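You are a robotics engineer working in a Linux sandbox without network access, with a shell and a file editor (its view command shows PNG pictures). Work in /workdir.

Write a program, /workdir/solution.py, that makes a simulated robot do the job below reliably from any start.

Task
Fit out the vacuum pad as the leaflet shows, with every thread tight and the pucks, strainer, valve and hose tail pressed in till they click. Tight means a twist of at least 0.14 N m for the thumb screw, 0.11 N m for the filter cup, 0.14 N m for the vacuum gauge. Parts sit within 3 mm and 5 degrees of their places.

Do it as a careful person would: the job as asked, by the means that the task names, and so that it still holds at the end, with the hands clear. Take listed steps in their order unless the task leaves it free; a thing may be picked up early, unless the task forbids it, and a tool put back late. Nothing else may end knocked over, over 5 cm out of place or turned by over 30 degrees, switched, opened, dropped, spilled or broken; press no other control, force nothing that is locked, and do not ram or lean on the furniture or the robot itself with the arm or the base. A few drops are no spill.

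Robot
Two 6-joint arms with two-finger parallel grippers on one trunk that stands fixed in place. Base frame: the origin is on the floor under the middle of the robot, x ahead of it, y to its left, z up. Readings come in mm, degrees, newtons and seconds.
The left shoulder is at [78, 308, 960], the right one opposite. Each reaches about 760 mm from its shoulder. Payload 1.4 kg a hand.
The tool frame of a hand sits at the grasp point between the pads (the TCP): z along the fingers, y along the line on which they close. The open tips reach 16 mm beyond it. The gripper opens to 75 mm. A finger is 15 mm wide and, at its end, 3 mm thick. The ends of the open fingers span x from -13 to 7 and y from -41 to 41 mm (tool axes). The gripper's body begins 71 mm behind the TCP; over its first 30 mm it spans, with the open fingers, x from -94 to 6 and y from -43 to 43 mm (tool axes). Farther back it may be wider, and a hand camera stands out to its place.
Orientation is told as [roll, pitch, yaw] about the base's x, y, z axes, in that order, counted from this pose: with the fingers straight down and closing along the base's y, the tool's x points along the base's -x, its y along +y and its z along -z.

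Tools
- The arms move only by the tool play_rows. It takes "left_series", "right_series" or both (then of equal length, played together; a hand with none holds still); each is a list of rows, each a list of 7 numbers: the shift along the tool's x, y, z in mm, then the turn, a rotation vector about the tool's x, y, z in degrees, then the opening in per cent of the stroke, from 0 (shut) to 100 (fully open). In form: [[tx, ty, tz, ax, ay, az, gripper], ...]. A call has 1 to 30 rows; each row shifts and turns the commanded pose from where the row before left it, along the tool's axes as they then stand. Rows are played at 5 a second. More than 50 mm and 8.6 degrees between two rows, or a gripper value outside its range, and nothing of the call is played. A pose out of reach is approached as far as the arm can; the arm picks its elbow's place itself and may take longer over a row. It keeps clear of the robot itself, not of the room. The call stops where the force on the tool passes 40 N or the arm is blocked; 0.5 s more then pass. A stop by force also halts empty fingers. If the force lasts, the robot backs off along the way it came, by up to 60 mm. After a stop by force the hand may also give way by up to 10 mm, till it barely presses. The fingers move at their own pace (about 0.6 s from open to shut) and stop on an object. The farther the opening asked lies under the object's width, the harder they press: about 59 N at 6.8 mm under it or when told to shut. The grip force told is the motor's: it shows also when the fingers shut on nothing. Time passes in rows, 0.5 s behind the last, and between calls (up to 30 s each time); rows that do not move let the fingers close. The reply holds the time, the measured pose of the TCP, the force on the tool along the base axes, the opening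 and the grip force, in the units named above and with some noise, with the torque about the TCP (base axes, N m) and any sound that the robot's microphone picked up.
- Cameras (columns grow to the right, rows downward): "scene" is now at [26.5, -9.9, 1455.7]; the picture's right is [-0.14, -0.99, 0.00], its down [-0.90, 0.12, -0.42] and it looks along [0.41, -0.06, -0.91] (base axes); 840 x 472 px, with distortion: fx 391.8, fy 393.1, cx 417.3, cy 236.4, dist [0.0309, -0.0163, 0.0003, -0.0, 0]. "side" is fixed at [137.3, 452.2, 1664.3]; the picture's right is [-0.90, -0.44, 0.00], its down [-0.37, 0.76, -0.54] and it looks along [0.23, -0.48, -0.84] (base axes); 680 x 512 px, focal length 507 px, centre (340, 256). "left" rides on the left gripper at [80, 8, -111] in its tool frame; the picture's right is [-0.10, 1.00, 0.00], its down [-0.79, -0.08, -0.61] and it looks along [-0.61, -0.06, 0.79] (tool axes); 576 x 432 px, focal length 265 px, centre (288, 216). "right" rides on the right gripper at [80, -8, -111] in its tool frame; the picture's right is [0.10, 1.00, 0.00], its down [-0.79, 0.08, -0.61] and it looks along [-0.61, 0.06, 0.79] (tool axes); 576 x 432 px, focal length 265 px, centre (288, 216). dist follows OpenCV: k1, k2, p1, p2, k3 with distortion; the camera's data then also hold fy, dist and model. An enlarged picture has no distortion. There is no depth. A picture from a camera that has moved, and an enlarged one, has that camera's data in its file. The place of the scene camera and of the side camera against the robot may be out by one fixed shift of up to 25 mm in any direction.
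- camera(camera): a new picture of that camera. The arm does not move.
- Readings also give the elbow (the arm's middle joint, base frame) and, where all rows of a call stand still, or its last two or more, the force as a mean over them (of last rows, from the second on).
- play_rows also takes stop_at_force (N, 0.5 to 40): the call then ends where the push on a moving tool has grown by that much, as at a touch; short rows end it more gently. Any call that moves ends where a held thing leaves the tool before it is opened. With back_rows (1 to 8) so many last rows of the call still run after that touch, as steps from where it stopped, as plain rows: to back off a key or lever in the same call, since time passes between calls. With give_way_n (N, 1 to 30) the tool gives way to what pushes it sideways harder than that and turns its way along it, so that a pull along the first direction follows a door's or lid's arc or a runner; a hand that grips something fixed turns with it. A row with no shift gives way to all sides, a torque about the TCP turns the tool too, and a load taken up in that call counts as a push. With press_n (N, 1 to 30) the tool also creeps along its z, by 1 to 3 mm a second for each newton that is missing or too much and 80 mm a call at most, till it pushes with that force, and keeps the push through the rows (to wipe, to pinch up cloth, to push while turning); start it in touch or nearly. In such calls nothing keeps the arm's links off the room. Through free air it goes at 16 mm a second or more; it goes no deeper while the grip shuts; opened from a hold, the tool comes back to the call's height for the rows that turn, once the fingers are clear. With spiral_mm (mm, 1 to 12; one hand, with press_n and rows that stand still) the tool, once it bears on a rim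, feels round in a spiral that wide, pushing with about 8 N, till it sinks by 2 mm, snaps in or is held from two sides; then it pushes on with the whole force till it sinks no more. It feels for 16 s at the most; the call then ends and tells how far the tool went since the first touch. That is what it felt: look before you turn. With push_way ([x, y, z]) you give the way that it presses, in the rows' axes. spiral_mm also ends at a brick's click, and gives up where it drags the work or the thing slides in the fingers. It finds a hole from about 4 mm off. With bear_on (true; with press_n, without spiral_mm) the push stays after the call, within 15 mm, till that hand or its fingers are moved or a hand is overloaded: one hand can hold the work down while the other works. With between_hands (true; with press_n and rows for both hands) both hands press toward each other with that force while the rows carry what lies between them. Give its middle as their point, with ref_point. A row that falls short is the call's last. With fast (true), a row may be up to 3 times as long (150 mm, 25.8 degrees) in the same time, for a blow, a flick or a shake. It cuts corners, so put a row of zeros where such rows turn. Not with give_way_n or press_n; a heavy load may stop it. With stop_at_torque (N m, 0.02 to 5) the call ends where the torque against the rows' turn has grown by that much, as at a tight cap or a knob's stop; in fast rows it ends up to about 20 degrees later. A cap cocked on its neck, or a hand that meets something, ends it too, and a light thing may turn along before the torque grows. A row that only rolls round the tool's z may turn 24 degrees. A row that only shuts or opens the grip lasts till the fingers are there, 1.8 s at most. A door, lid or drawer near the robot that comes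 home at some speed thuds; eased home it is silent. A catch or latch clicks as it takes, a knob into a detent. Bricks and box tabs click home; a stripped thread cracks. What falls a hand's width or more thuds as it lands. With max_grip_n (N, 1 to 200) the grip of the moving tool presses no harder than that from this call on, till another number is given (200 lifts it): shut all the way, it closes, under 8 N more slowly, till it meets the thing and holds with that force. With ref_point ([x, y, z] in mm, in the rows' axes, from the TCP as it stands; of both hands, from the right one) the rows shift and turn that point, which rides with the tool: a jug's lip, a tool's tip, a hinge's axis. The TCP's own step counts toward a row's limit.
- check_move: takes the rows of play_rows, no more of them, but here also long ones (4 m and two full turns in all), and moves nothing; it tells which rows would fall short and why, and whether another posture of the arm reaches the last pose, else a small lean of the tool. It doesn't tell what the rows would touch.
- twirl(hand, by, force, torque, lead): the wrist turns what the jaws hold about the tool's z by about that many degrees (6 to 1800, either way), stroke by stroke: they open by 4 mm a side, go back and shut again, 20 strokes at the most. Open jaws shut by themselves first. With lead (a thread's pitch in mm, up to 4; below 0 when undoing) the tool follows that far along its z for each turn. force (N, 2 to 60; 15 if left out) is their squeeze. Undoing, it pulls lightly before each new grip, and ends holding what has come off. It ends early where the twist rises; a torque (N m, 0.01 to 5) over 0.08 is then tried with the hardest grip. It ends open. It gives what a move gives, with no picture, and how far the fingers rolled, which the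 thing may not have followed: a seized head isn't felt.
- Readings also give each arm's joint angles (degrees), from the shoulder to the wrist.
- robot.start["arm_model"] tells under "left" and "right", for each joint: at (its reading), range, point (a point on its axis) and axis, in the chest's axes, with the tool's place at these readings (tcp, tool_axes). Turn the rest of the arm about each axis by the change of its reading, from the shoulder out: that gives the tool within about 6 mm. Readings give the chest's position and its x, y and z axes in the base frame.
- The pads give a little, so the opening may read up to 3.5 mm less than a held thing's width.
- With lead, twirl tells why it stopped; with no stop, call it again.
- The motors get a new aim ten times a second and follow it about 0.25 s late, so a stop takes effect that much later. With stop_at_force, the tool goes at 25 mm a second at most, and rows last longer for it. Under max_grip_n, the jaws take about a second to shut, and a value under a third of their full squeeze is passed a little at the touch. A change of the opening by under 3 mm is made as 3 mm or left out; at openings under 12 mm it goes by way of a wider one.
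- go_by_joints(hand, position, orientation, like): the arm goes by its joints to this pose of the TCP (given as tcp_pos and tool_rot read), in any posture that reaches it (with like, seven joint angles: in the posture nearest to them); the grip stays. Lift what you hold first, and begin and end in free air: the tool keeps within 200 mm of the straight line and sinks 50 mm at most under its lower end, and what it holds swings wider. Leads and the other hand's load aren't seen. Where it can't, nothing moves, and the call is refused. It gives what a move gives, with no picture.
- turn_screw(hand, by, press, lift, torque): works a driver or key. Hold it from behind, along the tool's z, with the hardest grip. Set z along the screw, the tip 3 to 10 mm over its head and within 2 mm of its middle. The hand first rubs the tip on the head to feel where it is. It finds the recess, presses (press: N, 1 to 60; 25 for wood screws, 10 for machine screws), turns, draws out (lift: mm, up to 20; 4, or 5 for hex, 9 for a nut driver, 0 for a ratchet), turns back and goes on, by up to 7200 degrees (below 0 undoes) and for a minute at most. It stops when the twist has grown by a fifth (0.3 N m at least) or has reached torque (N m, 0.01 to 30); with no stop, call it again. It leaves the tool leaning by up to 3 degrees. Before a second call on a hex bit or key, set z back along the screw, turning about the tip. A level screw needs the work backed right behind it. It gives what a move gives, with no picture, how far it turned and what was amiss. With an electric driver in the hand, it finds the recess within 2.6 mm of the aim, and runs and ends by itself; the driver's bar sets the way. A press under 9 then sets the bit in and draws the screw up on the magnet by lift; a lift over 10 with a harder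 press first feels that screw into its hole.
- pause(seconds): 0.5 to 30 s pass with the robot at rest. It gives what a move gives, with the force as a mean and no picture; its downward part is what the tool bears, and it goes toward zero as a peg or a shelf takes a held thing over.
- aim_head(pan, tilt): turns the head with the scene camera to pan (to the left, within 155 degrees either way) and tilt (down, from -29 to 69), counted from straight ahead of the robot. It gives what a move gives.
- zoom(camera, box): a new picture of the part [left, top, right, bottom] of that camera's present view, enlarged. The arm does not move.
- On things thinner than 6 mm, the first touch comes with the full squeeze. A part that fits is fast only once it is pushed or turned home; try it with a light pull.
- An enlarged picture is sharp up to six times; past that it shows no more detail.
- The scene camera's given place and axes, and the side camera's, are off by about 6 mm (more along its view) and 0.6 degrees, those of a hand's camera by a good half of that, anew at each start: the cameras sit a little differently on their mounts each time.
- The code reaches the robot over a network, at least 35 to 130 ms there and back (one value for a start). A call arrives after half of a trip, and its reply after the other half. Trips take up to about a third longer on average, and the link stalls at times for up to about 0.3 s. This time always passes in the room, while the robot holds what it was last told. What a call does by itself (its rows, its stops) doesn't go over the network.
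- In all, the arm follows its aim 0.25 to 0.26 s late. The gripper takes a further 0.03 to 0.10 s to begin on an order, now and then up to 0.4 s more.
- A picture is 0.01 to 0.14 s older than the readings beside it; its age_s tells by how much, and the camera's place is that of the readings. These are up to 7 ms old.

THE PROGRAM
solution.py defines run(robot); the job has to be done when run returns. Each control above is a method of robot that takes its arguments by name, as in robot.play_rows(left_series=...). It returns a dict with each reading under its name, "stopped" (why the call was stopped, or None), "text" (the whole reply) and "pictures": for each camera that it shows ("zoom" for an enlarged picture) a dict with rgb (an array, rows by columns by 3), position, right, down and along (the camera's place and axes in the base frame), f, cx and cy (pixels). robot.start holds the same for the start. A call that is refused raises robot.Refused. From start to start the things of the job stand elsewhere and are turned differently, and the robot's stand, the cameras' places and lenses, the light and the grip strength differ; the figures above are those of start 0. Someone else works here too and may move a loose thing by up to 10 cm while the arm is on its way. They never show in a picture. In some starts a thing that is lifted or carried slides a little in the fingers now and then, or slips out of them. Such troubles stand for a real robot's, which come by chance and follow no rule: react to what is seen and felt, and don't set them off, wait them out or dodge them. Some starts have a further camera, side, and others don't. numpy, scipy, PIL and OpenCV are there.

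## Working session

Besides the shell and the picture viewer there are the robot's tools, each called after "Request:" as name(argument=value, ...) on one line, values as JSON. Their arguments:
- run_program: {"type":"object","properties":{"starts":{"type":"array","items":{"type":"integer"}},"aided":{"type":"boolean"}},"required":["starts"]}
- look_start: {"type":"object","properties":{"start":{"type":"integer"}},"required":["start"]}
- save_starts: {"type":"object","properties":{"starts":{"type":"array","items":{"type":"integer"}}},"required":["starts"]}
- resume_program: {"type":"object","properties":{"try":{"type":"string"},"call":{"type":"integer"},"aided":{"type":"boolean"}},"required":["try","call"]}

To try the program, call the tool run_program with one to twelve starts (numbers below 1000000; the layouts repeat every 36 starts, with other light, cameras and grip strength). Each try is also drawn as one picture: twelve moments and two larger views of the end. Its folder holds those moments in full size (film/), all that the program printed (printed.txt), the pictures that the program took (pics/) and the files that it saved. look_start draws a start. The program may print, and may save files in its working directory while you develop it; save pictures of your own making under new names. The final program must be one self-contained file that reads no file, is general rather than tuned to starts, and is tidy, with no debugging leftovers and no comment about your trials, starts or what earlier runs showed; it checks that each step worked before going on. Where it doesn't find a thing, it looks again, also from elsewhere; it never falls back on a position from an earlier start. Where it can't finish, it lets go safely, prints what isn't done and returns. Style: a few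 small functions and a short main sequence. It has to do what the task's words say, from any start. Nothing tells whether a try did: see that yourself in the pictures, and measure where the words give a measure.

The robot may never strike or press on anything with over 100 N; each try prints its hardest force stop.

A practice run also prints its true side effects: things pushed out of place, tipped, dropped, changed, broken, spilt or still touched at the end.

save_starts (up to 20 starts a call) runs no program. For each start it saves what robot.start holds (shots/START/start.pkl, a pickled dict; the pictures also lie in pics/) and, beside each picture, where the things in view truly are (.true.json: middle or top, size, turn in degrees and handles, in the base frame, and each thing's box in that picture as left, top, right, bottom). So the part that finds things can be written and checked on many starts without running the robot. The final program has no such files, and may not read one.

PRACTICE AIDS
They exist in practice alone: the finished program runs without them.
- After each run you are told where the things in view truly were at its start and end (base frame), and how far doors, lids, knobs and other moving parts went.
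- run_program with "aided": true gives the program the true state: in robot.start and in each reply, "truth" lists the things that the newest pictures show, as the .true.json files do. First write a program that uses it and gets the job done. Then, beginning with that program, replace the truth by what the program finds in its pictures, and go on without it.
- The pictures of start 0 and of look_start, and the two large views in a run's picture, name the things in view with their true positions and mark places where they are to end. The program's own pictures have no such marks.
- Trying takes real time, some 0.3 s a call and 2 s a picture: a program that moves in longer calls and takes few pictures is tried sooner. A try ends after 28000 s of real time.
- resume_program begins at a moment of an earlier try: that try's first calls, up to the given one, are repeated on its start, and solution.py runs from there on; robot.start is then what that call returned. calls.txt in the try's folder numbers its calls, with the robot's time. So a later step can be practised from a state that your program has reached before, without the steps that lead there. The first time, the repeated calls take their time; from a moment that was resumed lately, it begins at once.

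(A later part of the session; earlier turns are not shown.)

View /workdir/pics/m.png

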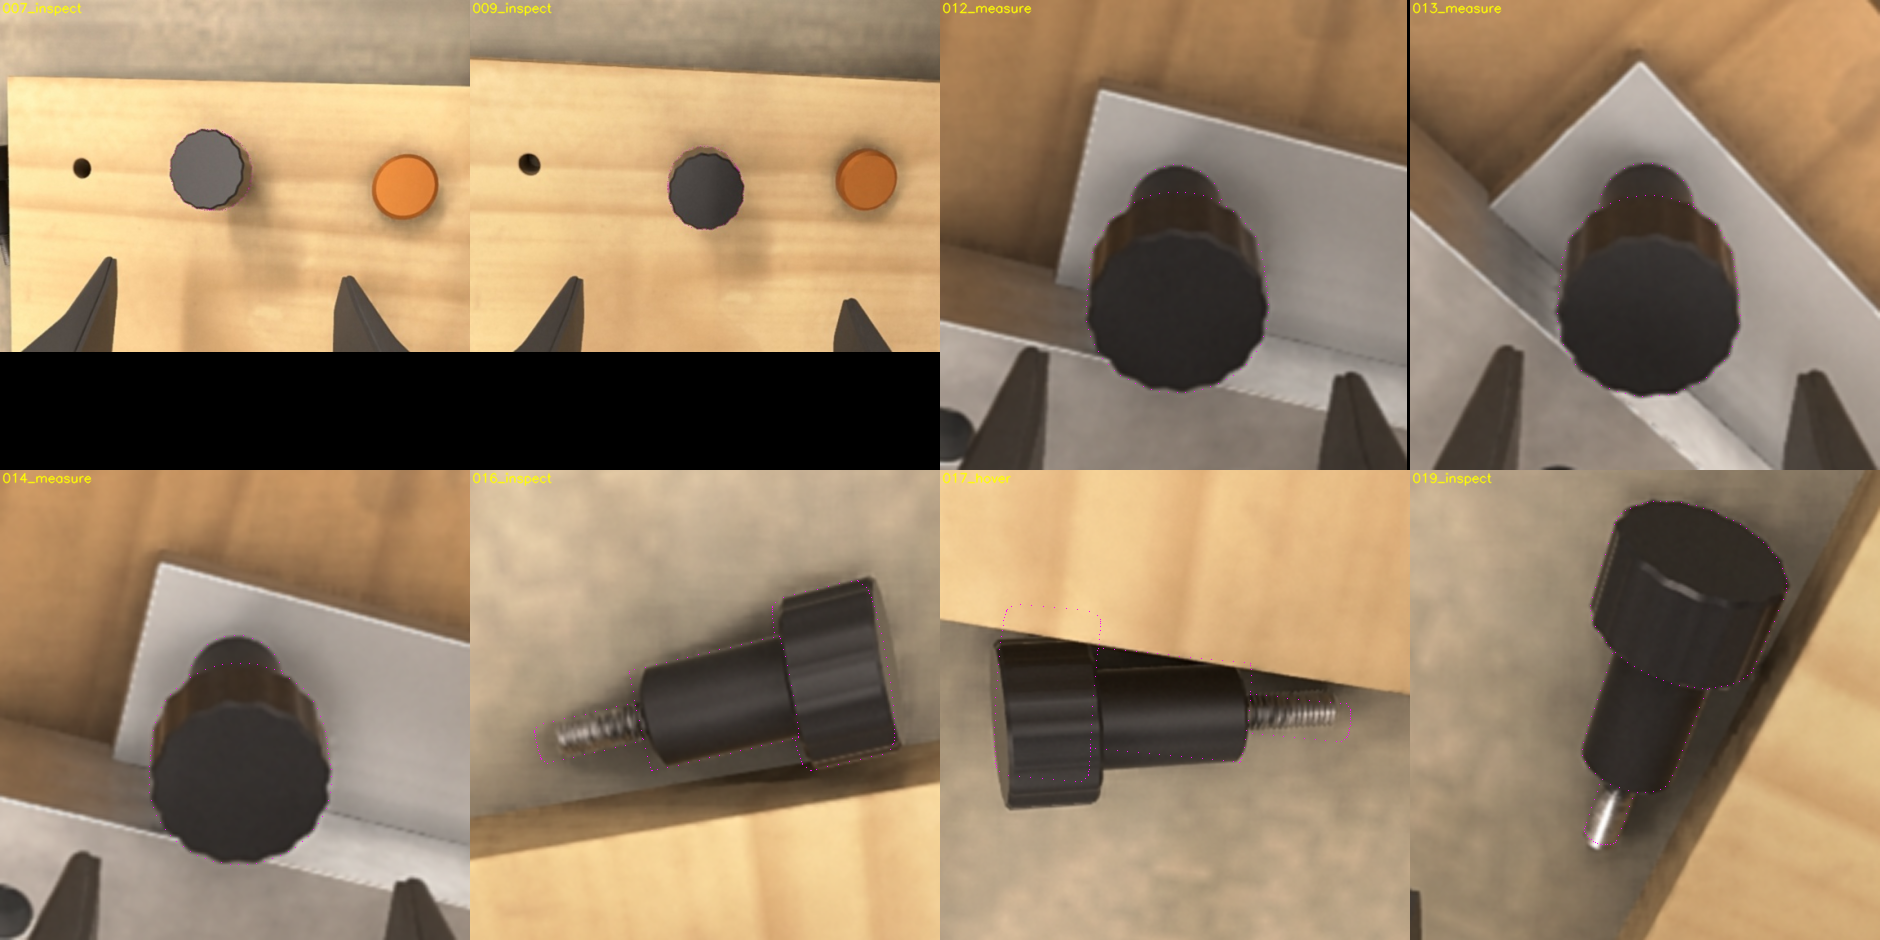

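```bash
cd /workdir; ls; wc -l src/*.py; cat src/a_geometry.py src/b_shapes.py
```

```text
build.py
dev
lst.py
mont.py
pics
runs
sh.py
shots
solution.py
src
start0
  121 src/a_geometry.py
  230 src/b_shapes.py
  220 src/c_vision.py
  141 src/d_survey.py
  224 src/e_arm.py
  161 src/f_plan.py
  246 src/g_bench.py
  357 src/h_skills.py
   79 src/i_main.py
 1779 total
import collections
import functools
import itertools

import cv2
import numpy as np
from numpy.linalg import inv, norm
from scipy.linalg import block_diag
from scipy.optimize import least_squares
from scipy.spatial import ConvexHull
from scipy.spatial.transform import Rotation


class Trouble(Exception):
    """A step did not go as planned."""


def note(*words):  # DEBUG
    print(*[round(float(w), 2) if isinstance(w, (float, np.floating)) else w for w in words], file=LOG[0], flush=True)  # DEBUG
LOG = [None]  # DEBUG
def shot(*args, **options): SHOT[0](*args, **options)  # DEBUG
SHOT = [lambda *args, **options: None]  # DEBUG
# ---------------------------------------------------------------- geometry (mm, degrees)

X, Y, Z = np.eye(3)
DOWN = np.diag([-1.0, 1, -1])


def unit(v):
    return v / np.maximum(norm(v, axis=-1, keepdims=True), 1e-9)


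def pose(place=(0, 0, 0), axes=np.eye(3)):
    """Homogeneous transforms from places and rotation matrices; both may be stacks."""
    place = np.asarray(place, float)
    T = np.zeros(np.broadcast_shapes(place.shape[:-1], axes.shape[:-2]) + (4, 4))
    T[..., :3, :3], T[..., :3, 3], T[..., 3, 3] = axes, place, 1
    return T


def turn(axis, angle=1.0):
    """Rotation by angle * |axis| degrees about the axis."""
    vector = np.asarray(angle, float)[..., None] * axis
    axes = Rotation.from_rotvec(vector.reshape(-1, 3), degrees=True).as_matrix()
    return pose(axes=axes.reshape(vector.shape + (3,)))


def rotvec(T):
    return Rotation.from_matrix(T[..., :3, :3]).as_rotvec(degrees=True)


def step(v):
    """The transform of a shift v[:3] and a rotation vector v[3:]."""
    return pose(v[:3]) @ turn(v[3:])


def gap(A, B):
    """The step that leads from pose A to pose B, in the axes of A."""
    D = inv(A) @ B
    return np.concatenate([D[..., :3, 3], rotvec(D)], -1)


def carry(T, points):
    return points @ np.swapaxes(T[..., :3, :3], -1, -2) + (T[..., None, :3, 3] if T.ndim > 2 else T[:3, 3])


def angle_between(a, b):
    return np.degrees(np.arccos(np.clip((unit(a) * unit(b)).sum(-1), -1, 1)))


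def swing(a, b):
    """The shortest rotation that lays direction a on direction b."""
    return turn(unit(np.cross(a, b) + 1e-7 * np.cross(a, [0.6, 0.8, 0.1])), angle_between(a, b))


def about(point, T):
    """T applied about a point instead of the origin."""
    return pose(point) @ T @ pose(-np.asarray(point, float))


def ease(share):
    return (1 - np.cos(np.pi * share)) / 2


# ---------------------------------------------------------------- arm kinematics

SIDES = {"left": -1, "right": 1}
SHOULDER, UPPER, FORE, CRANK, WRIST, TOOL = 20, 264, 245, 60, 74, np.array([44, 0, 166.4])
LOWEST, HIGHEST = np.array([-148, -88, 22, -88, 2, -118]), np.array([173, 118, 175, 88, 178, 118])


def arm_base(side):
    return np.array([60.0, -300 * side, 960])


def forward(side, q):
    """Tool poses for joint angles q[..., 6]."""
    q = np.moveaxis(q, -1, 0)
    return (pose(arm_base(side)) @ turn(Z, side * q[0]) @ pose(SHOULDER * X) @ turn(Y, q[1]) @ pose(UPPER * Z)
            @ turn(Y, q[2]) @ pose([-CRANK, 0, FORE]) @ turn(Y, q[3]) @ pose(WRIST * Z)
            @ turn(X, side * (q[4] - 90)) @ turn(Z, side * q[5]) @ pose(TOOL))


def inverse(side, T, offsets=0):
    """Elbow-up joint angles for tool poses, and their margin to the joint limits (below 0: out of reach)."""
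    wrist = T[..., :3, 3] - T[..., :3, :3] @ TOOL - arm_base(side)
    heading = np.arctan2(wrist[..., 1], wrist[..., 0])
    M = (turn(Z, -np.degrees(heading)) @ T)[..., :3, :3]
    pitch = np.arctan2(M[..., 0, 2], M[..., 2, 2]) % (2 * np.pi)
    out = np.hypot(wrist[..., 0], wrist[..., 1]) - SHOULDER - WRIST * np.sin(pitch)
    up, fore = wrist[..., 2] - WRIST * np.cos(pitch), np.hypot(FORE, CRANK)
    stretch = (out ** 2 + up ** 2 - UPPER ** 2 - fore ** 2) / (2 * UPPER * fore)
    bend = np.arccos(np.clip(stretch, -1, 1))
    lean = np.arctan2(out, up) - np.arctan2(fore * np.sin(bend), UPPER + fore * np.cos(bend))
    elbow = bend + np.arctan2(CRANK, FORE)
    q = np.degrees(np.stack([side * heading, lean, elbow, pitch - lean - elbow,
                             np.pi / 2 - side * np.arcsin(np.clip(M[..., 1, 2], -1, 1)),
                             side * np.arctan2(M[..., 1, 0], M[..., 1, 1])], -1)) - offsets
    return q, np.minimum(q - LOWEST, HIGHEST - q).min(-1) - 100 * np.maximum(stretch - 1, 0)


# ---------------------------------------------------------------- shapes of the things

def box(material, xs, ys, zs):
    return material, np.array(list(itertools.product(xs, ys, zs)), float)


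def lathe(material, profile, at=np.eye(4), sides=32):
    """A convex piece turned about z from a profile of (radius, height) pairs."""
    around = turn(Z, np.arange(sides) * 360 / sides)[:, :3, 0]
    return material, carry(at, np.vstack([r * around + z * Z for r, z in profile]))


def drum(material, radius, low, high, chamfer=0.0, **options):
    profile = [(radius - chamfer, low), (radius, low + chamfer), (radius, high - chamfer), (radius - chamfer, high)]
    return lathe(material, sorted(set(profile)), **options)


def hole(material, x, y, z, radius):
    """A round mark on a level face; it runs clockwise, as the material lies outside."""
    return material, np.array([x, y, z]) + radius * turn(Z, np.arange(20) * -18)[:, :3, 0]


def frame(material, x, y, z, way):
    """A rectangular mark on a level face, with the material inside (way 1) or outside (way -1)."""
    return material, np.array([[x, y, z], [-x, y, z], [-x, -y, z], [x, -y, z]], float)[::way]


def skin(corners, spacing):
    """Points spread over the surface of a convex piece."""
    points = []
    for triangle in corners[ConvexHull(corners).simplices]:
        n = int(norm(triangle - np.roll(triangle, 1, 0), axis=1).max() / spacing) + 1
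        points += [np.array([i, j, n - i - j]) / n @ triangle for i in range(n + 1) for j in range(n + 1 - i)]
    points = np.vstack([corners, points])
    return points[np.unique(np.rint(points / spacing * 1.3), axis=0, return_index=True)[1]]


class Shape:
    """A rigid body made of convex pieces, with samples along its edges and marks."""

    def __init__(self, pieces, marks=(), spacing=1.5):
        self.pieces, self.planes, edges = pieces, [], []
        for material, corners in pieces:
            hull = ConvexHull(corners)
            self.planes.append(np.unique(hull.equations.round(5), axis=0))
            for face, others in enumerate(hull.neighbors):
                for k, other in enumerate(others):
                    a, b = hull.equations[[face, other], :3]
                    if face < other and a @ b < 0.9999:
                        edges.append((material, *corners[np.delete(hull.simplices[face], k)], a, b, a + b))
        for material, line in marks:
            edges += [(material, p, q, Z, Z, np.cross(q - p, Z)) for p, q in zip(line, np.roll(line, -1, 0))]
        material, start, end, face_a, face_b, outward = (np.array(column) for column in zip(*edges))
        length = norm(end - start, axis=1)
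        count = np.ceil(length / spacing).astype(int)
        edge, part = np.repeat(np.arange(len(count)), count), np.concatenate([(np.arange(n) + 0.5) / n for n in count])
        self.points = start[edge] + (end - start)[edge] * part[:, None]
        self.material, self.length = material[edge], (length / count)[edge]
        self.tangent, self.outward = unit(end - start)[edge], unit(outward)[edge]
        self.face_a, self.face_b = face_a[edge], face_b[edge]
        bend = (self.face_a * self.face_b).sum(1)
        self.drawn = (bend < 0.3) | (bend > 0.9999)
        self.rim = ~self.drawn & (bend < 0.75) & (np.maximum(abs(self.face_a[:, 2]), abs(self.face_b[:, 2])) > 0.99)
        self.holes = np.reshape([line.mean(0) for _, line in marks if len(line) > 4], (-1, 3))
        self.corners = np.vstack([corners for _, corners in pieces])
        self.middle = (self.corners.min(0) + self.corners.max(0)) / 2
        self.radius = norm(self.corners - self.middle, axis=1).max()
        self.skin = np.vstack([skin(corners, 5 * spacing) for _, corners in pieces])

    def blocks(self, points, eye):
        """Which of the points this shape hides from the eye (both in its own frame)."""
        hidden, ray = np.zeros(len(points), bool), eye - points
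        for (material, _), planes in zip(self.pieces, self.planes):
            if material != "clear":
                height, climb = points @ planes[:, :3].T + planes[:, 3] + 0.06, ray @ planes[:, :3].T
                cross = -height / np.where(climb == 0, 1e-9, climb)
                hidden |= np.where(climb < 0, cross, 0).max(1, initial=0) < np.where(climb < 0, 0.7, cross).min(1)
        return hidden


class Thing:
    def __init__(self, kind, T, shape=None):
        self.kind, self.T, self.shape = kind, T, shape or SHAPES[kind]

    def middle(self):
        return carry(self.T, self.shape.middle)

    def hides(self, points, eye):
        back = inv(self.T)
        return self.shape.blocks(carry(back, points), carry(back, eye))

    def outline(self, eye, others=(), rims=False):
        """Indices of the edge samples that show from the eye, with or without the soft rims of round faces."""
        shape, own_eye = self.shape, carry(inv(self.T), eye)
        a, b = (((own_eye - shape.points) * face).sum(1) > 0 for face in (shape.face_a, shape.face_b))
        index = np.flatnonzero((a != b) | (a & b & shape.drawn) | (rims & shape.rim & (a & b | (shape.material == "clear"))))
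        index = index[~shape.blocks(shape.points[index], own_eye)]
        for other in others:
            index = index[~other.hides(carry(self.T, shape.points[index]), eye)]
        return index


PUCK_HOLES = list(itertools.product((38, -38), (27, -27)))
BOARD = box("pine", (-140, 140), (-115, 115), (0, 18))
PLATE = box("metal", (-89.3, 89.3), (-74.7, 74.7), (-17, 0))
SIDEWAYS = pose([0, 0, 8.5]) @ turn(X, -90)
SHAPES = {
    "pad": Shape([PLATE, box("wood", (-106, 134), (-183, 87), (-37, -17))],
                 [frame("metal", 81.6, 66.6, 0, -1), frame("metal", 68.4, 53.4, 0, 1), hole("metal", 0, 0, 0, 6)]
                 + [hole("metal", x, y, 0, 3.3) for x, y in PUCK_HOLES]
                 + [hole("wood", 114, y, -17, 4.5) for y in (-50, 50)]
                 + [hole("wood", x, -145, -17, 3) for x in (-40, 40)], spacing=3),
    "plate": Shape([PLATE], spacing=8),
    "left board": Shape([BOARD], [hole("pine", -110, y, 18, 3.6) for y in (75, 25, -25, -75)], spacing=4),
    "right board": Shape([BOARD, drum("beech", 3.5, 18, 29, at=pose([-11, 81, 0]), sides=8)],
                         [hole("pine", -110, y, 18, r) for y, r in ((80, 4.6), (25, 6.2), (-30, 3.3), (-85, 3.3))]
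                         + [hole("pine", x, 80, 18, 4.6) for x in (-60, 100)], spacing=4),
    "leaflet": Shape([("paper", carry(turn(Y, 29), box("paper", (0, 2), (-217, 217), (0, 302))[1])),
                      box("paper", (15, 190), (-217, 217), (0, 3))], spacing=8),
    "manifold": Shape([box("metal", (-82, 82), (-18, 18), (0, 24)), box("metal", (-55, 55), (-48, -18), (0, 6)),
                       drum("brass", 14, 24, 30, 0.8, at=pose(-28 * X)), drum("brass", 3.5, 30, 41, 0.8, at=pose(-28 * X)),
                       drum("brass", 7, 18, 34, at=SIDEWAYS, sides=6), drum("brass", 2.5, 34, 46, 0.6, at=SIDEWAYS)],
                      [hole("metal", x, 0, 24, 4.6) for x in (-67, 22, 66.5)] + [hole("metal", x, -36, 6, 3.8) for x in (-40, 40)],
                      spacing=2.5),
    "screw": Shape([drum("black", 11, 20, 32, 0.8), drum("black", 6.5, 0, 20), drum("steel", 2.5, -14, 0, 0.6)]),
    "puck": Shape([drum("blue", 10, 0, 8, 0.8), drum("blue", 3, -9, 0, 0.6)]),
    "strainer": Shape([drum("bronze", 9.5, 0, 7, 0.8), drum("bronze", 5.5, -9, 0, 0.6)]),
    "long strip": Shape([box("black", (-81, 81), (-6, 6), (-6.5, 6.5))], spacing=2),
    "short strip": Shape([box("black", (-53, 53), (-6, 6), (-6.5, 6.5))], spacing=2),
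    "fence": Shape([box("beech", (-70, 70), (-8, 8), (0, 36))]
                   + [drum("beech", 4, -12, 0, 0.6, at=pose(x * X)) for x in (-50, 50)], spacing=2),
    "cartridge": Shape([drum("cream", 9, 0, 24, 0.5)], [hole("cream", 0, 0, 24, 4)]),
    "cup": Shape([drum("clear", 18, 0, 40, 0.5)]),
    "gauge": Shape([drum("black", 21, 11, 30, 1.8), drum("brass", 7, 0, 11, sides=6), drum("brass", 4, -11, 0, 0.6)],
                   [hole("black", 0, 0, 30, 19.2), ("paper", hole("paper", 0, 0, 30, 19.2)[1][::-1])]),
    "hose tail": Shape([drum("brass", 7.5, 0, 14, 0.8), drum("brass", 4.2, 14, 32.5, 0.8), drum("brass", 4, -11, 0, 0.6)]),
    "valve": Shape([drum("red", 10, 18, 28, 1.2), drum("brass", 8, 0, 18, 0.6), drum("brass", 4, -11, 0, 0.6)]),
}

# how many there are, what gives them away, the size of such a patch, the quality of a sure match, tilts at which they lie
Part = collections.namedtuple("Part", "count clues patch sure rests")
PARTS = {
    "manifold": Part(1, ["brass"], 14, 0.62, []),
    "fence": Part(1, ["beech"], 30, 0.72, []),
    "puck": Part(4, ["blue"], 10, 0.7, [51, 90]),
    "valve": Part(1, ["red"], 8, 0.55, [80, 90]),
    "long strip": Part(2, ["black"], 10, 0.8, []),
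    "short strip": Part(2, ["black"], 10, 0.76, []),
    "gauge": Part(1, ["whiter", "black"], 30, 0.52, [54, 90]),
    "screw": Part(2, ["black"], 14, 0.62, [78, 90]),
    "strainer": Part(1, ["bronze"], 10, 0.72, [64, 90]),
    "hose tail": Part(1, ["brass"], 8, 0.62, [75, 90, 105]),
    "cartridge": Part(1, ["whiter"], 12, 0.6, [90]),
    "cup": Part(1, ["greener"], 30, 0.5, [90]),
}
WEIGHTS = {"manifold": 4.6}  # newtons

FINGER = [(16, -6, 3), (-12, -32, 7), (-42, -60, 17), (-58, -103, 22), (-71, -103, 22)]  # z, back edge, thickness


def finger_pieces(way, swell):
    rings = [box("dark", (back - swell, 6 + swell), (-way * swell / 2, way * (thick + swell)), (z,))[1] for z, back, thick in FINGER]
    return [("dark", np.vstack(pair)) for pair in zip(rings, rings[1:])]


FINGERS = {way: Shape(finger_pieces(way, 1.2), spacing=20) for way in (1, -1)}
PALM = [box("dark", (-106, 12), (-49, 49), (-121, -65)), box("dark", (-81, -7), (-38, 38), (-206, -109)),
        box("dark", (0, 108), (-30, 30), (-148, -100))]
FINGER_SKIN = np.vstack([skin(corners + [0, 0, extra], spacing)
                         for (_, corners), spacing, extra in zip(finger_pieces(1, 0), (6, 16, 30, 40), (0.7, 2, 5, 5))])
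PALM_SKIN = np.vstack([skin(corners, 36) for _, corners in PALM])


def hand_skin(*widths):
    """Points on a hand with its fingers at these widths, in the tool's frame."""
    return np.vstack([PALM_SKIN] + [(FINGER_SKIN + width / 2 * Y) * [1, way, 1] for width in widths for way in (1, -1)])


class Relief:
    """The height of the things over every square millimetre, also grown sideways by some margins."""

    CORNER, SIZE, MARGINS = np.array([0, -800]), np.array([1000, 1600]), (0, 1, 2, 4, 7)

    def __init__(self, things, table):
        self.table, height = table, np.full(self.SIZE, table, np.float32)
        height[:165] = 905  # the robot's stand
        self.holes = np.vstack([carry(thing.T, thing.shape.holes) for thing in things])
        for thing in things:
            for (_, corners), planes in zip(thing.shape.pieces, thing.shape.planes):
                corners = carry(thing.T, corners)[:, :2] - self.CORNER
                (x0, y0), (x1, y1) = np.clip([corners.min(0), corners.max(0) + 1], 0, self.SIZE).astype(int)
                planes = planes @ inv(thing.T)
                cells = np.mgrid[x0:x1, y0:y1].transpose(1, 2, 0) + self.CORNER
                rising = planes[:, 2] > -1e-3
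                levels = -(cells @ planes[:, :2].T + planes[:, 3]) / np.where(rising, planes[:, 2].clip(1e-3), planes[:, 2])
                top, bottom = levels[..., rising].min(-1), levels[..., ~rising].max(-1)
                height[x0:x1, y0:y1] = np.maximum(height[x0:x1, y0:y1], np.where(top > bottom, top, 0))
        discs = [cv2.getStructuringElement(cv2.MORPH_ELLIPSE, (2 * r + 1,) * 2) for r in self.MARGINS]
        self.heights = np.stack([cv2.dilate(height, disc) for disc in discs], -1)

    def under(self, points):
        cells = np.clip(np.rint(points[..., :2]).astype(int) - self.CORNER, 0, self.SIZE - 1)
        return self.heights[cells[..., 0], cells[..., 1]]

    def sink(self, poses, points, eye):
        """The poses, each moved along the eye's line of sight to the lowest place that is free for its points."""
        placed = carry(poses, points)
        rays = placed.mean(1) - eye
        heights = self.table + np.array([0, 6, 12, 18, 20, 28, 37, 50])[:, None] - placed[..., 2].min(1)
        shifts = rays * (heights / rays[:, 2])[..., None]
        placed = placed + shifts[:, :, None]
        buried = (placed[..., 2] < self.under(placed)[..., 0] - 1.5).mean(-1)
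        return pose(shifts[np.maximum(buried, 0.06).argmin(0), np.arange(len(poses))]) @ poses

    def bears(self, poses, points):
        """Whether, in each pose, the points rest on something on all sides of their middle."""
        placed = carry(poses, points)
        touching = placed[..., 2] < self.under(placed)[..., 3] + 4
        spans = (placed - placed.mean(1, keepdims=True)) @ turn(Z, np.arange(0, 360, 30))[:, :3, 0].T
        return ((spans > -8) & touching[..., None]).any(1).all(1)

    def room(self, poses, points):
        """For each pose, how many of the margins its points keep; 0 is a collision."""
        kept = []
        for chunk in np.array_split(poses, len(poses) // 500 + 1):
            placed = carry(chunk, points)
            kept.append((placed[..., 2:] > self.under(placed)).all(1).sum(1))
        return np.concatenate(kept)
```

```bash
cd /workdir; cat src/c_vision.py src/d_survey.py
```

```text
# ---------------------------------------------------------------- fitting shapes to pictures

class View:
    """An undistorted picture with the pose and the lens of its camera."""

    def __init__(self, rgb, C, focal, centre, white=np.ones(3)):
        self.rgb, self.C, self.focal, self.centre, self.white = rgb, C, focal, centre, white
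        self.eye, self.size = C[:3, 3], np.array(rgb.shape[1::-1])

    def project(self, points):
        local = (points - self.eye) @ self.C[:3, :3]
        return local[..., :2] / np.maximum(local[..., 2:], 1) * self.focal + self.centre

    def ray(self, pixels):
        flat = (pixels - self.centre) / self.focal
        return np.concatenate([flat, np.ones_like(flat[..., :1])], -1) @ self.C[:3, :3].T

    def on_level(self, pixels, z):
        ray = self.ray(pixels)
        return self.eye + ray * (z - self.eye[2]) / np.minimum(ray[..., 2:], -1e-3)

    def scale(self, point):
        """Pixels per millimetre at a point."""
        return self.focal / max((point - self.eye) @ self.C[:3, 2], 1)

    def inside(self, pixels, rim=2):
        return ((pixels >= rim) & (pixels <= self.size - 1 - rim)).all(-1)

    def sample(self, pixels, image=None):
        grid = pixels.reshape(len(pixels), -1, 2).astype(np.float32)
        image = self.rgb if image is None else image
        values = cv2.remap(image, grid, None, cv2.INTER_LINEAR, borderMode=cv2.BORDER_REPLICATE)
        return values.reshape(pixels.shape[:-1] + image.shape[2:])

    def edges(self, thing, others=(), rims=False):
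        """The visible edge samples of a thing: indices, points, pixels and outward normals in the picture."""
        index = thing.outline(self.eye, others, rims)
        points, axes = carry(thing.T, thing.shape.points[index]), thing.T[:3, :3].T
        pixels = self.project(points)
        along = self.project(points + 0.1 * thing.shape.tangent[index] @ axes) - pixels
        outward = self.project(points + 0.1 * thing.shape.outward[index] @ axes) - pixels
        normals = unit(along[:, ::-1] * [1, -1])
        normals *= np.where((normals * outward).sum(1) < 0, -1, 1)[:, None]
        weights = thing.shape.length[index] * norm(along, axis=1) / (0.1 * self.scale(thing.middle()))
        return index, points, pixels, normals, weights


def view_of(picture, C=None):
    if C is None:
        axes = np.column_stack([picture["right"], picture["down"], picture["along"]])
        C = pose(picture["position"], Rotation.from_matrix(axes).as_matrix())
    rgb = cv2.GaussianBlur(picture["rgb"].astype(np.float32), (0, 0), 0.7)
    return View(rgb, C, picture["f"], np.array([picture["cx"], picture["cy"]]) - 0.5)


def nearest_edges(view, pixels, normals, reach):
    """Along each normal, the offset in pixels and the strength of the likeliest edge."""
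    pitch = max(0.5, reach / 12)
    offsets = np.arange(-np.ceil(reach / pitch) - 3, np.ceil(reach / pitch) + 3.5) * pitch
    line, across = pixels[:, None] + normals[:, None] * offsets[:, None], normals[:, None, ::-1] * [1, -1]
    profile = np.mean([view.sample(line + k * max(1, pitch) * across) for k in (-2, -1, 0, 1, 2)], 0)
    strength = norm(np.diff(np.log(profile + 25), axis=1), axis=2) / min(pitch, 1)
    slope = norm(np.diff((profile / 255) ** 2.2, axis=1), axis=2)
    offsets = (offsets[1:] + offsets[:-1]) / 2
    peak = (slope >= np.roll(slope, 1, 1)) & (slope >= np.roll(slope, -1, 1)) & (abs(offsets) <= reach)
    score = peak * np.sqrt(strength) * np.exp(-(offsets / reach) ** 2)
    rows, best = np.arange(len(pixels)), np.clip(score.argmax(1), 1, len(offsets) - 2)
    before, top, after = (slope[rows, best + k] for k in (-1, 0, 1))
    fine = np.clip(0.5 * (before - after) / np.minimum(before - 2 * top + after, -1e-9), -1, 1)
    return offsets[best] + fine * pitch, strength[rows, best] * (score[rows, best] > 0)


def edge_equations(view, thing, others, reach):
    """Rows (d pixel / d step of the thing about its middle), offsets and weights of its edges; reach in mm."""
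    _, points, pixels, normals, lengths = view.edges(thing, others)
    seen = view.inside(pixels)
    points, pixels, normals, lengths = points[seen], pixels[seen], normals[seen], lengths[seen]
    if not len(points):
        return np.zeros((0, 6)), np.zeros(0), np.zeros(0)
    scale = view.scale(thing.middle())
    offsets, strength = nearest_edges(view, pixels, normals, max(1.5, reach * scale))
    shift = np.stack([((view.project(points + 0.01 * e) - pixels) * normals).sum(1) * 100 for e in (X, Y, Z)], 1)
    rows = np.hstack([shift, np.radians(np.cross(points - thing.middle(), shift))])
    return rows / scale, offsets / scale, np.clip(strength / 0.08, 0, 1) ** 2 * lengths


def fit(thing, view, others, spread, axes=np.eye(3)):
    """Pull the thing's pose onto the edges in the view; spread says how far (mm, degrees) it may be out on the axes.

    A seventh unknown is the amount by which blur makes its outline swell."""
    scaled = block_diag(axes, axes, 1) / np.append(np.repeat(spread, 6 // len(spread)), 0.2)
    prior, total = scaled @ scaled.T, np.zeros(7)
    for reach in 2.5, 1.5, 1, 0.6, 0.5:
        rows, offsets, weights = edge_equations(view, thing, others, reach)
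        rows, change = np.column_stack([rows, np.ones(len(rows))]), np.zeros(7)
        for _ in range(6):
            agree = 1 / (1 + ((offsets - rows @ change) / (reach / 3)) ** 2)
            weighted = rows.T * (weights * agree ** 2 / max(reach / 2, 0.4) ** 2 / 5)
            change = np.linalg.solve(weighted @ rows + prior, weighted @ offsets - prior @ total)
        total[:6] += change[:6]
        thing.T = pose(change[:3]) @ about(thing.middle(), turn(change[3:6])) @ thing.T


def tones(view, rgb=None):
    """Log brightness, warmth and greenness against the view's white; woods have next to no greenness."""
    logs = np.log(((view.rgb if rgb is None else rgb) + 6) / (view.white + 6)).astype(np.float32)
    return logs @ np.float32([[1 / 3, 1, -1], [1 / 3, 0, 1.62], [1 / 3, -1, -0.62]])


COLOURS = {  # ranges of brightness, warmth and greenness
    "metal": [(-0.6, 0.5), (-0.06, 0.08), (-0.04, 0.04)], "steel": [(-0.9, 0.5), (-0.1, 0.25), (-0.05, 0.06)],
    "wood": [(-1.4, -0.2), (0.45, 0.72), (-0.08, 0.05)], "pine": [(-1.0, 0.1), (0.3, 0.5), (-0.01, 0.14)],
    "beech": [(-1.4, -0.1), (0.74, 1.05), (-0.08, 0.08)], "bronze": [(-1.9, -0.3), (1.08, 2), (-0.15, 0.1)],
    "brass": [(-1.8, 0.2), (0.6, 2), (0.2, 0.9)], "cream": [(-0.7, 0.6), (0, 0.5), (0, 0.16)],
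    "black": [(-3.5, -1.3), (-0.15, 0.4), (-0.08, 0.08)], "dark": [(-3.5, -1.0), (-0.2, 0.3), (-0.1, 0.1)],
    "blue": [(-2.2, 0), (-2.5, -0.65), (0.1, 1.2)], "red": [(-2.2, 0), (0.5, 2.5), (-2.5, -0.5)],
    "clear": [(-2, 0.3), (-0.2, 0.55), (0.02, 0.3)], "paper": [(-0.45, 0.5), (-0.05, 0.15), (-0.04, 0.06)],
}


def likeness(tone, material):
    """From 0 to 1, how much the tones look like the material."""
    low, high = np.array(COLOURS[material], np.float32).T
    return np.exp(-(tone - tone.clip(low, high)) ** 2 @ np.float32([0.2, 0.06, 0.02]) ** -2)


def patch(view, point, half, pitch):
    """A square view aimed at the point, half mm to each side and with pitch mm to a pixel."""
    size, distance = 2 * int(half / pitch) + 1, norm(point - view.eye)
    C = about(view.eye, swing(view.C[:3, 2], point - view.eye)) @ view.C
    small = View(np.zeros((size, size, 3)), C, distance / pitch, np.full(2, size // 2), view.white)
    pixels = view.project(small.eye + distance * small.ray(np.mgrid[:size, :size].T))
    spots = 0.3 * pitch * view.scale(point) * np.array([[1, 1], [1, -1], [-1, 1], [-1, -1]])
    small.rgb = np.mean([view.sample(pixels + spot) for spot in spots], 0)
    return small, view.inside(pixels)


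def cover(view, things, grow):
    """A mask of the pixels that the things cover, grown by some millimetres."""
    mask = np.zeros(view.rgb.shape[:2], np.uint8)
    for thing in things:
        for _, corners in thing.shape.pieces:
            line = cv2.convexHull(np.rint(view.project(carry(thing.T, corners))).astype(np.int32))
            cv2.fillConvexPoly(mask, line, 1)
            cv2.polylines(mask, [line], True, 1, int(2 * grow * view.scale(thing.middle())) + 1)
    return mask > 0


class Matcher:
    """Scores poses of a shape near a point by the edges and colours that a view shows along its outline."""

    def __init__(self, view, shape, point, radius, taken=()):
        pitch = max(shape.radius / 150, radius / 40, 0.5)
        self.view, valid = patch(view, point, 1.3 * shape.radius + radius + 15, pitch)
        self.span, self.materials = int(radius / pitch), sorted(set(shape.material))
        logs = cv2.GaussianBlur(np.log(self.view.rgb + 25), (0, 0), 0.7)
        slope_u, slope_v = cv2.Sobel(logs, -1, 1, 0) / 8, cv2.Sobel(logs, -1, 0, 1) / 8
        steep, square = np.sqrt((slope_u ** 2 + slope_v ** 2).sum(2)) + 1e-6, np.ones((3, 3))
        crest = (steep / cv2.dilate(steep, square)) ** 4 * (1 - np.exp(-(steep / 0.03) ** 2))
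        tone, free = tones(self.view), ~cover(self.view, taken, 0)
        alike = [likeness(tone, material) * free for material in self.materials]
        self.answers = np.zeros((len(alike), 16) + valid.shape, np.float32)
        for k, way in enumerate(turn(Z, np.arange(16) * 22.5)[:, :2, 0].astype(np.float32)):
            edge = crest * (((way[0] * slope_u + way[1] * slope_v) ** 2).sum(2) / steep ** 2) ** 3
            edge = cv2.GaussianBlur(cv2.dilate(edge, square), (0, 0), 0.8)
            for m, colour in enumerate(alike):
                within = np.roll(colour, np.rint((1 + 1 / pitch) * way[::-1]).astype(int), (0, 1))
                self.answers[m, k] = np.where(valid, (0.2 + 0.8 * within) * (0.25 + 0.75 * edge) - 0.45, 0)

    def slide(self, thing, others, span):
        """Shift the thing to its best place across the view; sets its score and, from 0 to 1, its quality."""
        index, _, pixels, normals, weights = self.view.edges(thing, others, True)
        windows = np.lib.stride_tricks.sliding_window_view(self.answers, (2 * span + 1,) * 2, (2, 3))
        u, v = np.clip(np.rint(pixels).astype(int) - span, 0, windows.shape[2] - 1).T
        way = np.rint(np.arctan2(normals[:, 1], normals[:, 0]) / np.pi * 8).astype(int) % 16
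        material = np.searchsorted(self.materials, thing.shape.material[index])
        scores = np.tensordot(weights.astype(np.float32), windows[material, way, v, u], 1)
        middle, eye = thing.middle(), self.view.eye
        ray = self.view.ray(self.view.project(middle) + np.unravel_index(scores.argmax(), scores.shape)[::-1] - span)
        steep = unit(ray)[2] < -0.5
        thing.T = pose(eye + ray * ((middle - eye)[2] / ray[2] if steep else norm(middle - eye) / norm(ray)) - middle) @ thing.T
        thing.score, thing.quality = scores.max(), 0.45 + scores.max() / max(weights.sum(), 1)
        return thing


def locate(view, kind, poses, radius, others=(), spread=(10, 10), keep=3, taken=(), axes=np.eye(3)):
    """The thing that fits the view best, starting from the poses shifted by up to radius mm.

    The others may hide it, and the pixels of the things that are taken do not count for it."""
    things = [Thing(kind, T) for T in poses]
    matcher = Matcher(view, things[0].shape, np.mean([thing.middle() for thing in things], 0), radius, taken)
    for span in matcher.span, matcher.span // 4:
        things = sorted((matcher.slide(thing, others, span) for thing in things), key=lambda thing: -thing.score)[:4 * keep]
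    for thing in things[:keep]:
        fit(thing, view, others, spread, axes)
        matcher.slide(thing, others, 0)
    return max(things[:keep], key=lambda thing: thing.score)


def scatter(thing, view, angles, depth, count):
    """Poses around the thing's own: turned by up to the angles about x, y, z and moved along the line of sight."""
    spread = np.vstack([np.zeros(4), (np.arange(1, count)[:, None] * np.sqrt([2, 3, 5, 7])) % 1 * 2 - 1])
    middle = thing.middle()
    return pose(middle + spread[:, 3:] * depth * unit(middle - view.eye)) @ turn(spread[:, :3] * angles) @ pose(-middle) @ thing.T


def refine(view, thing, others=(), radius=6, angles=(2, 2, 2), depth=3, spread=(5, 5)):
    """A thing located again near its present pose."""
    return locate(view, thing.kind, scatter(thing, view, angles, depth, 16), radius, others, spread)


def search(view, thing, others, radius, angle=6):
    """A large thing located again, though it may be far out in place and in attitude."""
    found = locate(view, thing.kind, scatter(thing, view, angle, radius / 2, 60), radius, others, keep=6)
    for _ in range(2):
        again = locate(view, thing.kind, scatter(found, view, 3, 14, 24), 18, others, keep=4)
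        found = max(found, again, key=lambda thing: thing.quality)
    return found


# ---------------------------------------------------------------- the table as the head camera sees it

PAD_HEIGHT, BOARD_HEIGHT = 37, 18
SHARP = 1500  # focal length (pixels) of the enlarged view of the table


def match_pad(view, middle, half, yaws, pitch):
    """Best (score, pose) of a flat pattern of the pad, a bright plate on a warm board, around a point."""
    corner, best = np.array([-118, -195, 0]), (-1, None)
    pattern = np.zeros((264 // pitch, 294 // pitch, 2), np.float32)
    pattern[12 // pitch:252 // pitch, 12 // pitch:282 // pitch] = 0, 0.7
    pattern[24 // pitch:207 // pitch, 120 // pitch:270 // pitch] = 0.8, 0
    grid = np.mgrid[-half:half:pitch, -half:half:pitch, :1].transpose(1, 2, 3, 0)[:, :, 0]
    for yaw in yaws:
        points = carry(pose(middle) @ turn(Z, yaw), grid)
        tone = tones(view, view.sample(view.project(points)))
        scores = cv2.matchTemplate(tone[..., :2].copy(), pattern, cv2.TM_CCOEFF_NORMED)
        if scores.max() > best[0]:
            best = scores.max(), pose(points[np.unravel_index(scores.argmax(), scores.shape)]) @ turn(Z, yaw) @ pose(-corner)
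    return best


def spot_pad(view, height=775):
    """A rough pose of the pad anywhere in the view."""
    _, T = match_pad(view, view.on_level(view.centre, height), 600, range(0, 360, 8), 6)
    yaws = rotvec(T)[2] + np.arange(-6, 7, 1.5)
    score, T = max((match_pad(view, T[:3, 3] + rise * Z, 280, yaws, 3) for rise in (-20, 0, 20)), key=lambda found: found[0])
    if score < 0.6:
        raise Trouble("the pad is not to be seen")
    return T


def plate_white(view, T):
    """The colour of the bare plate, which serves as white."""
    rgb = view.sample(view.project(carry(T, np.mgrid[-60:61:6, -48:49:6, :1].reshape(3, -1).T)))
    return np.median(rgb[rgb[:, 2] >= np.percentile(rgb[:, 2], 40)], 0)


def stitch(tiles, overview, focal):
    """One large view from enlarged pictures of a camera, evened out to the overview's exposure."""
    corners = np.vstack([(np.array([[0, 0], tile.size - 1]) - tile.centre) / tile.focal for tile in tiles]) * focal
    low, size = np.floor(corners.min(0)), np.ceil(np.ptp(corners, axis=0)).astype(int)
    total, count = np.zeros((size[1], size[0], 3), np.float32), np.full((size[1], size[0], 1), 1e-6, np.float32)
    for tile in tiles:
        probe = np.mgrid[20:tile.size[0] - 20:8, 20:tile.size[1] - 20:8].T.reshape(-1, 2)
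        gain = np.median((overview.sample(overview.project(tile.eye + 500 * tile.ray(probe))) + 1) / (tile.sample(probe) + 1), 0)
        warp = np.column_stack([np.eye(2) * focal / tile.focal, -low - tile.centre * focal / tile.focal])
        weight = np.outer(*(np.minimum(np.arange(n), np.arange(n)[::-1]).clip(0, 20) ** 2 for n in tile.size[::-1]))
        layer = cv2.warpAffine(np.dstack([tile.rgb * gain * weight[..., None], weight]).astype(np.float32), warp, tuple(size))
        total += layer[..., :3]
        count += layer[..., 3:]
    return View(total / count, overview.C, focal, -low, overview.white)


def attitudes(kind, leaning=False):
    """The ways in which a kind of thing may lie, as rotations; a round one may also be leaning on something."""
    def product(yaws, *tilts):
        return (turn(Z, yaws)[:, None] @ np.array(tilts)).reshape(-1, 4, 4)

    if kind == "manifold":
        return product(np.arange(0, 360, 6), np.eye(4), *turn(turn(Z, np.arange(0, 360, 45))[:, :3, 0], 13))
    if kind == "fence":
        return product(np.arange(0, 180, 4), np.eye(4), turn(X, 90), turn(X, -90))
    if "strip" in kind:
        return product(np.arange(0, 180, 3), *turn(Y, [0, 14, -14, 30, -30]))
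    return np.vstack([turn(Y, [0] if kind == "cup" else [0, 180]), product(np.arange(0, 360, 15), *turn(Y, PARTS[kind].rests))]
                     + [product(np.arange(0, 360, 24), *turn(Y, [20, 38, 68, 112, 135, 158]))] * leaning)


def peaks(image, size, least):
    """Pixels at which the blurred image peaks, the highest first and at least size apart."""
    small = cv2.GaussianBlur(cv2.resize(image, None, fx=0.25, fy=0.25, interpolation=cv2.INTER_AREA), (0, 0), size / 12)
    while small.max() > least:
        row, column = np.unravel_index(small.argmax(), small.shape)
        yield np.array([column, row]) * 4 + 1.5
        cv2.circle(small, (int(column), int(row)), int(size / 2), 0, -1)


FLAT = (10, 10, 0.3, 0.05, 0.05, 3)  # how far a thing that stands flat on the table may be out


def find_fixture(view, kind, place, others):
    """A board or the leaflet near the place where it belongs."""
    poses = (pose(place + np.outer([-60, 0, 60], X))[:, None] @ turn(Z, np.arange(-6, 7, 2))).reshape(-1, 4, 4)
    rough = locate(view, kind, poses, 70, others, FLAT)
    return refine(view, rough, others, 10, (0, 0, 1.5), 0, FLAT)


def follow_flat(view, thing, others):
    """The pad or a board located again; it may have been slid over the table."""
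    near = refine(view, thing, others, 8, (0, 0, 1), 0, FLAT)
    far = refine(view, thing, others, 45 if near.quality > 0.55 else 110, (0, 0, 12), 0, FLAT)
    return max(near, refine(view, far, others, 8, (0, 0, 1), 0, FLAT), key=lambda seen: seen.score)


def clue_maps(view, scale):
    """For each clue to a part, from 0 to 1 how much each pixel shows it; scale in pixels to a millimetre."""
    tone, gain = tones(view), np.float32([50, 120, 400])
    small = cv2.resize(tone, None, fx=0.25 / scale, fy=0.25 / scale, interpolation=cv2.INTER_AREA)
    around = cv2.medianBlur(np.clip(small * gain + 128, 0, 255).astype(np.uint8), 21)
    bright, warm, green = np.moveaxis(tone - cv2.resize((around - np.float32(128)) / gain, tuple(view.size)), -1, 0)
    return {"whiter": np.clip((bright - warm / 2 - 0.2) / 0.3, 0, 1) * (tone[..., 1] < 0.33),
            "greener": np.clip((green - warm / 5) / 0.09, 0, 1) * (abs(bright) < 0.6),
            **{material: likeness(tone, material) for material in ("brass", "beech", "blue", "red", "black", "bronze")}}


def resting_poses(kind, point, relief, eye):
    """The poses in which a part may rest on the relief if the eye sees its middle at the point."""
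    shape = SHAPES[kind]
    poses = relief.sink(pose(point) @ attitudes(kind) @ pose(-shape.middle), shape.skin, eye)
    if "strip" in kind:
        borne = relief.bears(poses, shape.skin)
        poses = poses[borne] if borne.any() else poses
    if shape.corners[:, 2].min() > -8:
        return poses
    in_holder = relief.sink(poses[:1], shape.skin[shape.skin[:, 2] >= 0], eye)
    if kind == "fence":
        return np.vstack([poses, relief.sink(poses[::3], shape.skin[shape.skin[:, 2] >= 0], eye)])
    return np.vstack([in_holder, poses[1:]]) if norm(relief.holes - in_holder[0, :3, 3], axis=1).min() < 4 else poses


def find_part(view, kind, clue, ground, relief, taken, doubted):
    """The best candidate for a part where a view shows its clue, or None; the relief is that of the ground."""
    shape, best = SHAPES[kind], None
    size = PARTS[kind].patch * view.scale(view.on_level(view.size / 2, relief.table))
    for _ in range(8):
        pixel = next(peaks(clue, size, 0.08), None)
        if pixel is None or best and best.quality > PARTS[kind].sure:
            break
        point = view.on_level(pixel, relief.table + 20)
        if shape.radius > 40:
            anchor, radius = (np.array([-28, 0, 30]), 16) if kind == "manifold" else (shape.middle, 0.8 * shape.radius)
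            point = locate(view, kind, pose(point) @ attitudes(kind) @ pose(-anchor), radius, keep=5, taken=taken).middle()
        thing = locate(view, kind, resting_poses(kind, point, relief, view.eye), 14, ground, (3, 4), 4, taken)
        doubts = sum(norm(other.middle() - thing.middle()) < 15 for other in doubted)
        thing.quality *= 0.85 ** doubts
        best = thing if best is None or thing.quality > best.quality else best
        clue = cv2.circle(clue * ~cover(view, [thing], 3), pixel.astype(int).tolist(), int(size), 0, -1)
    return best
```

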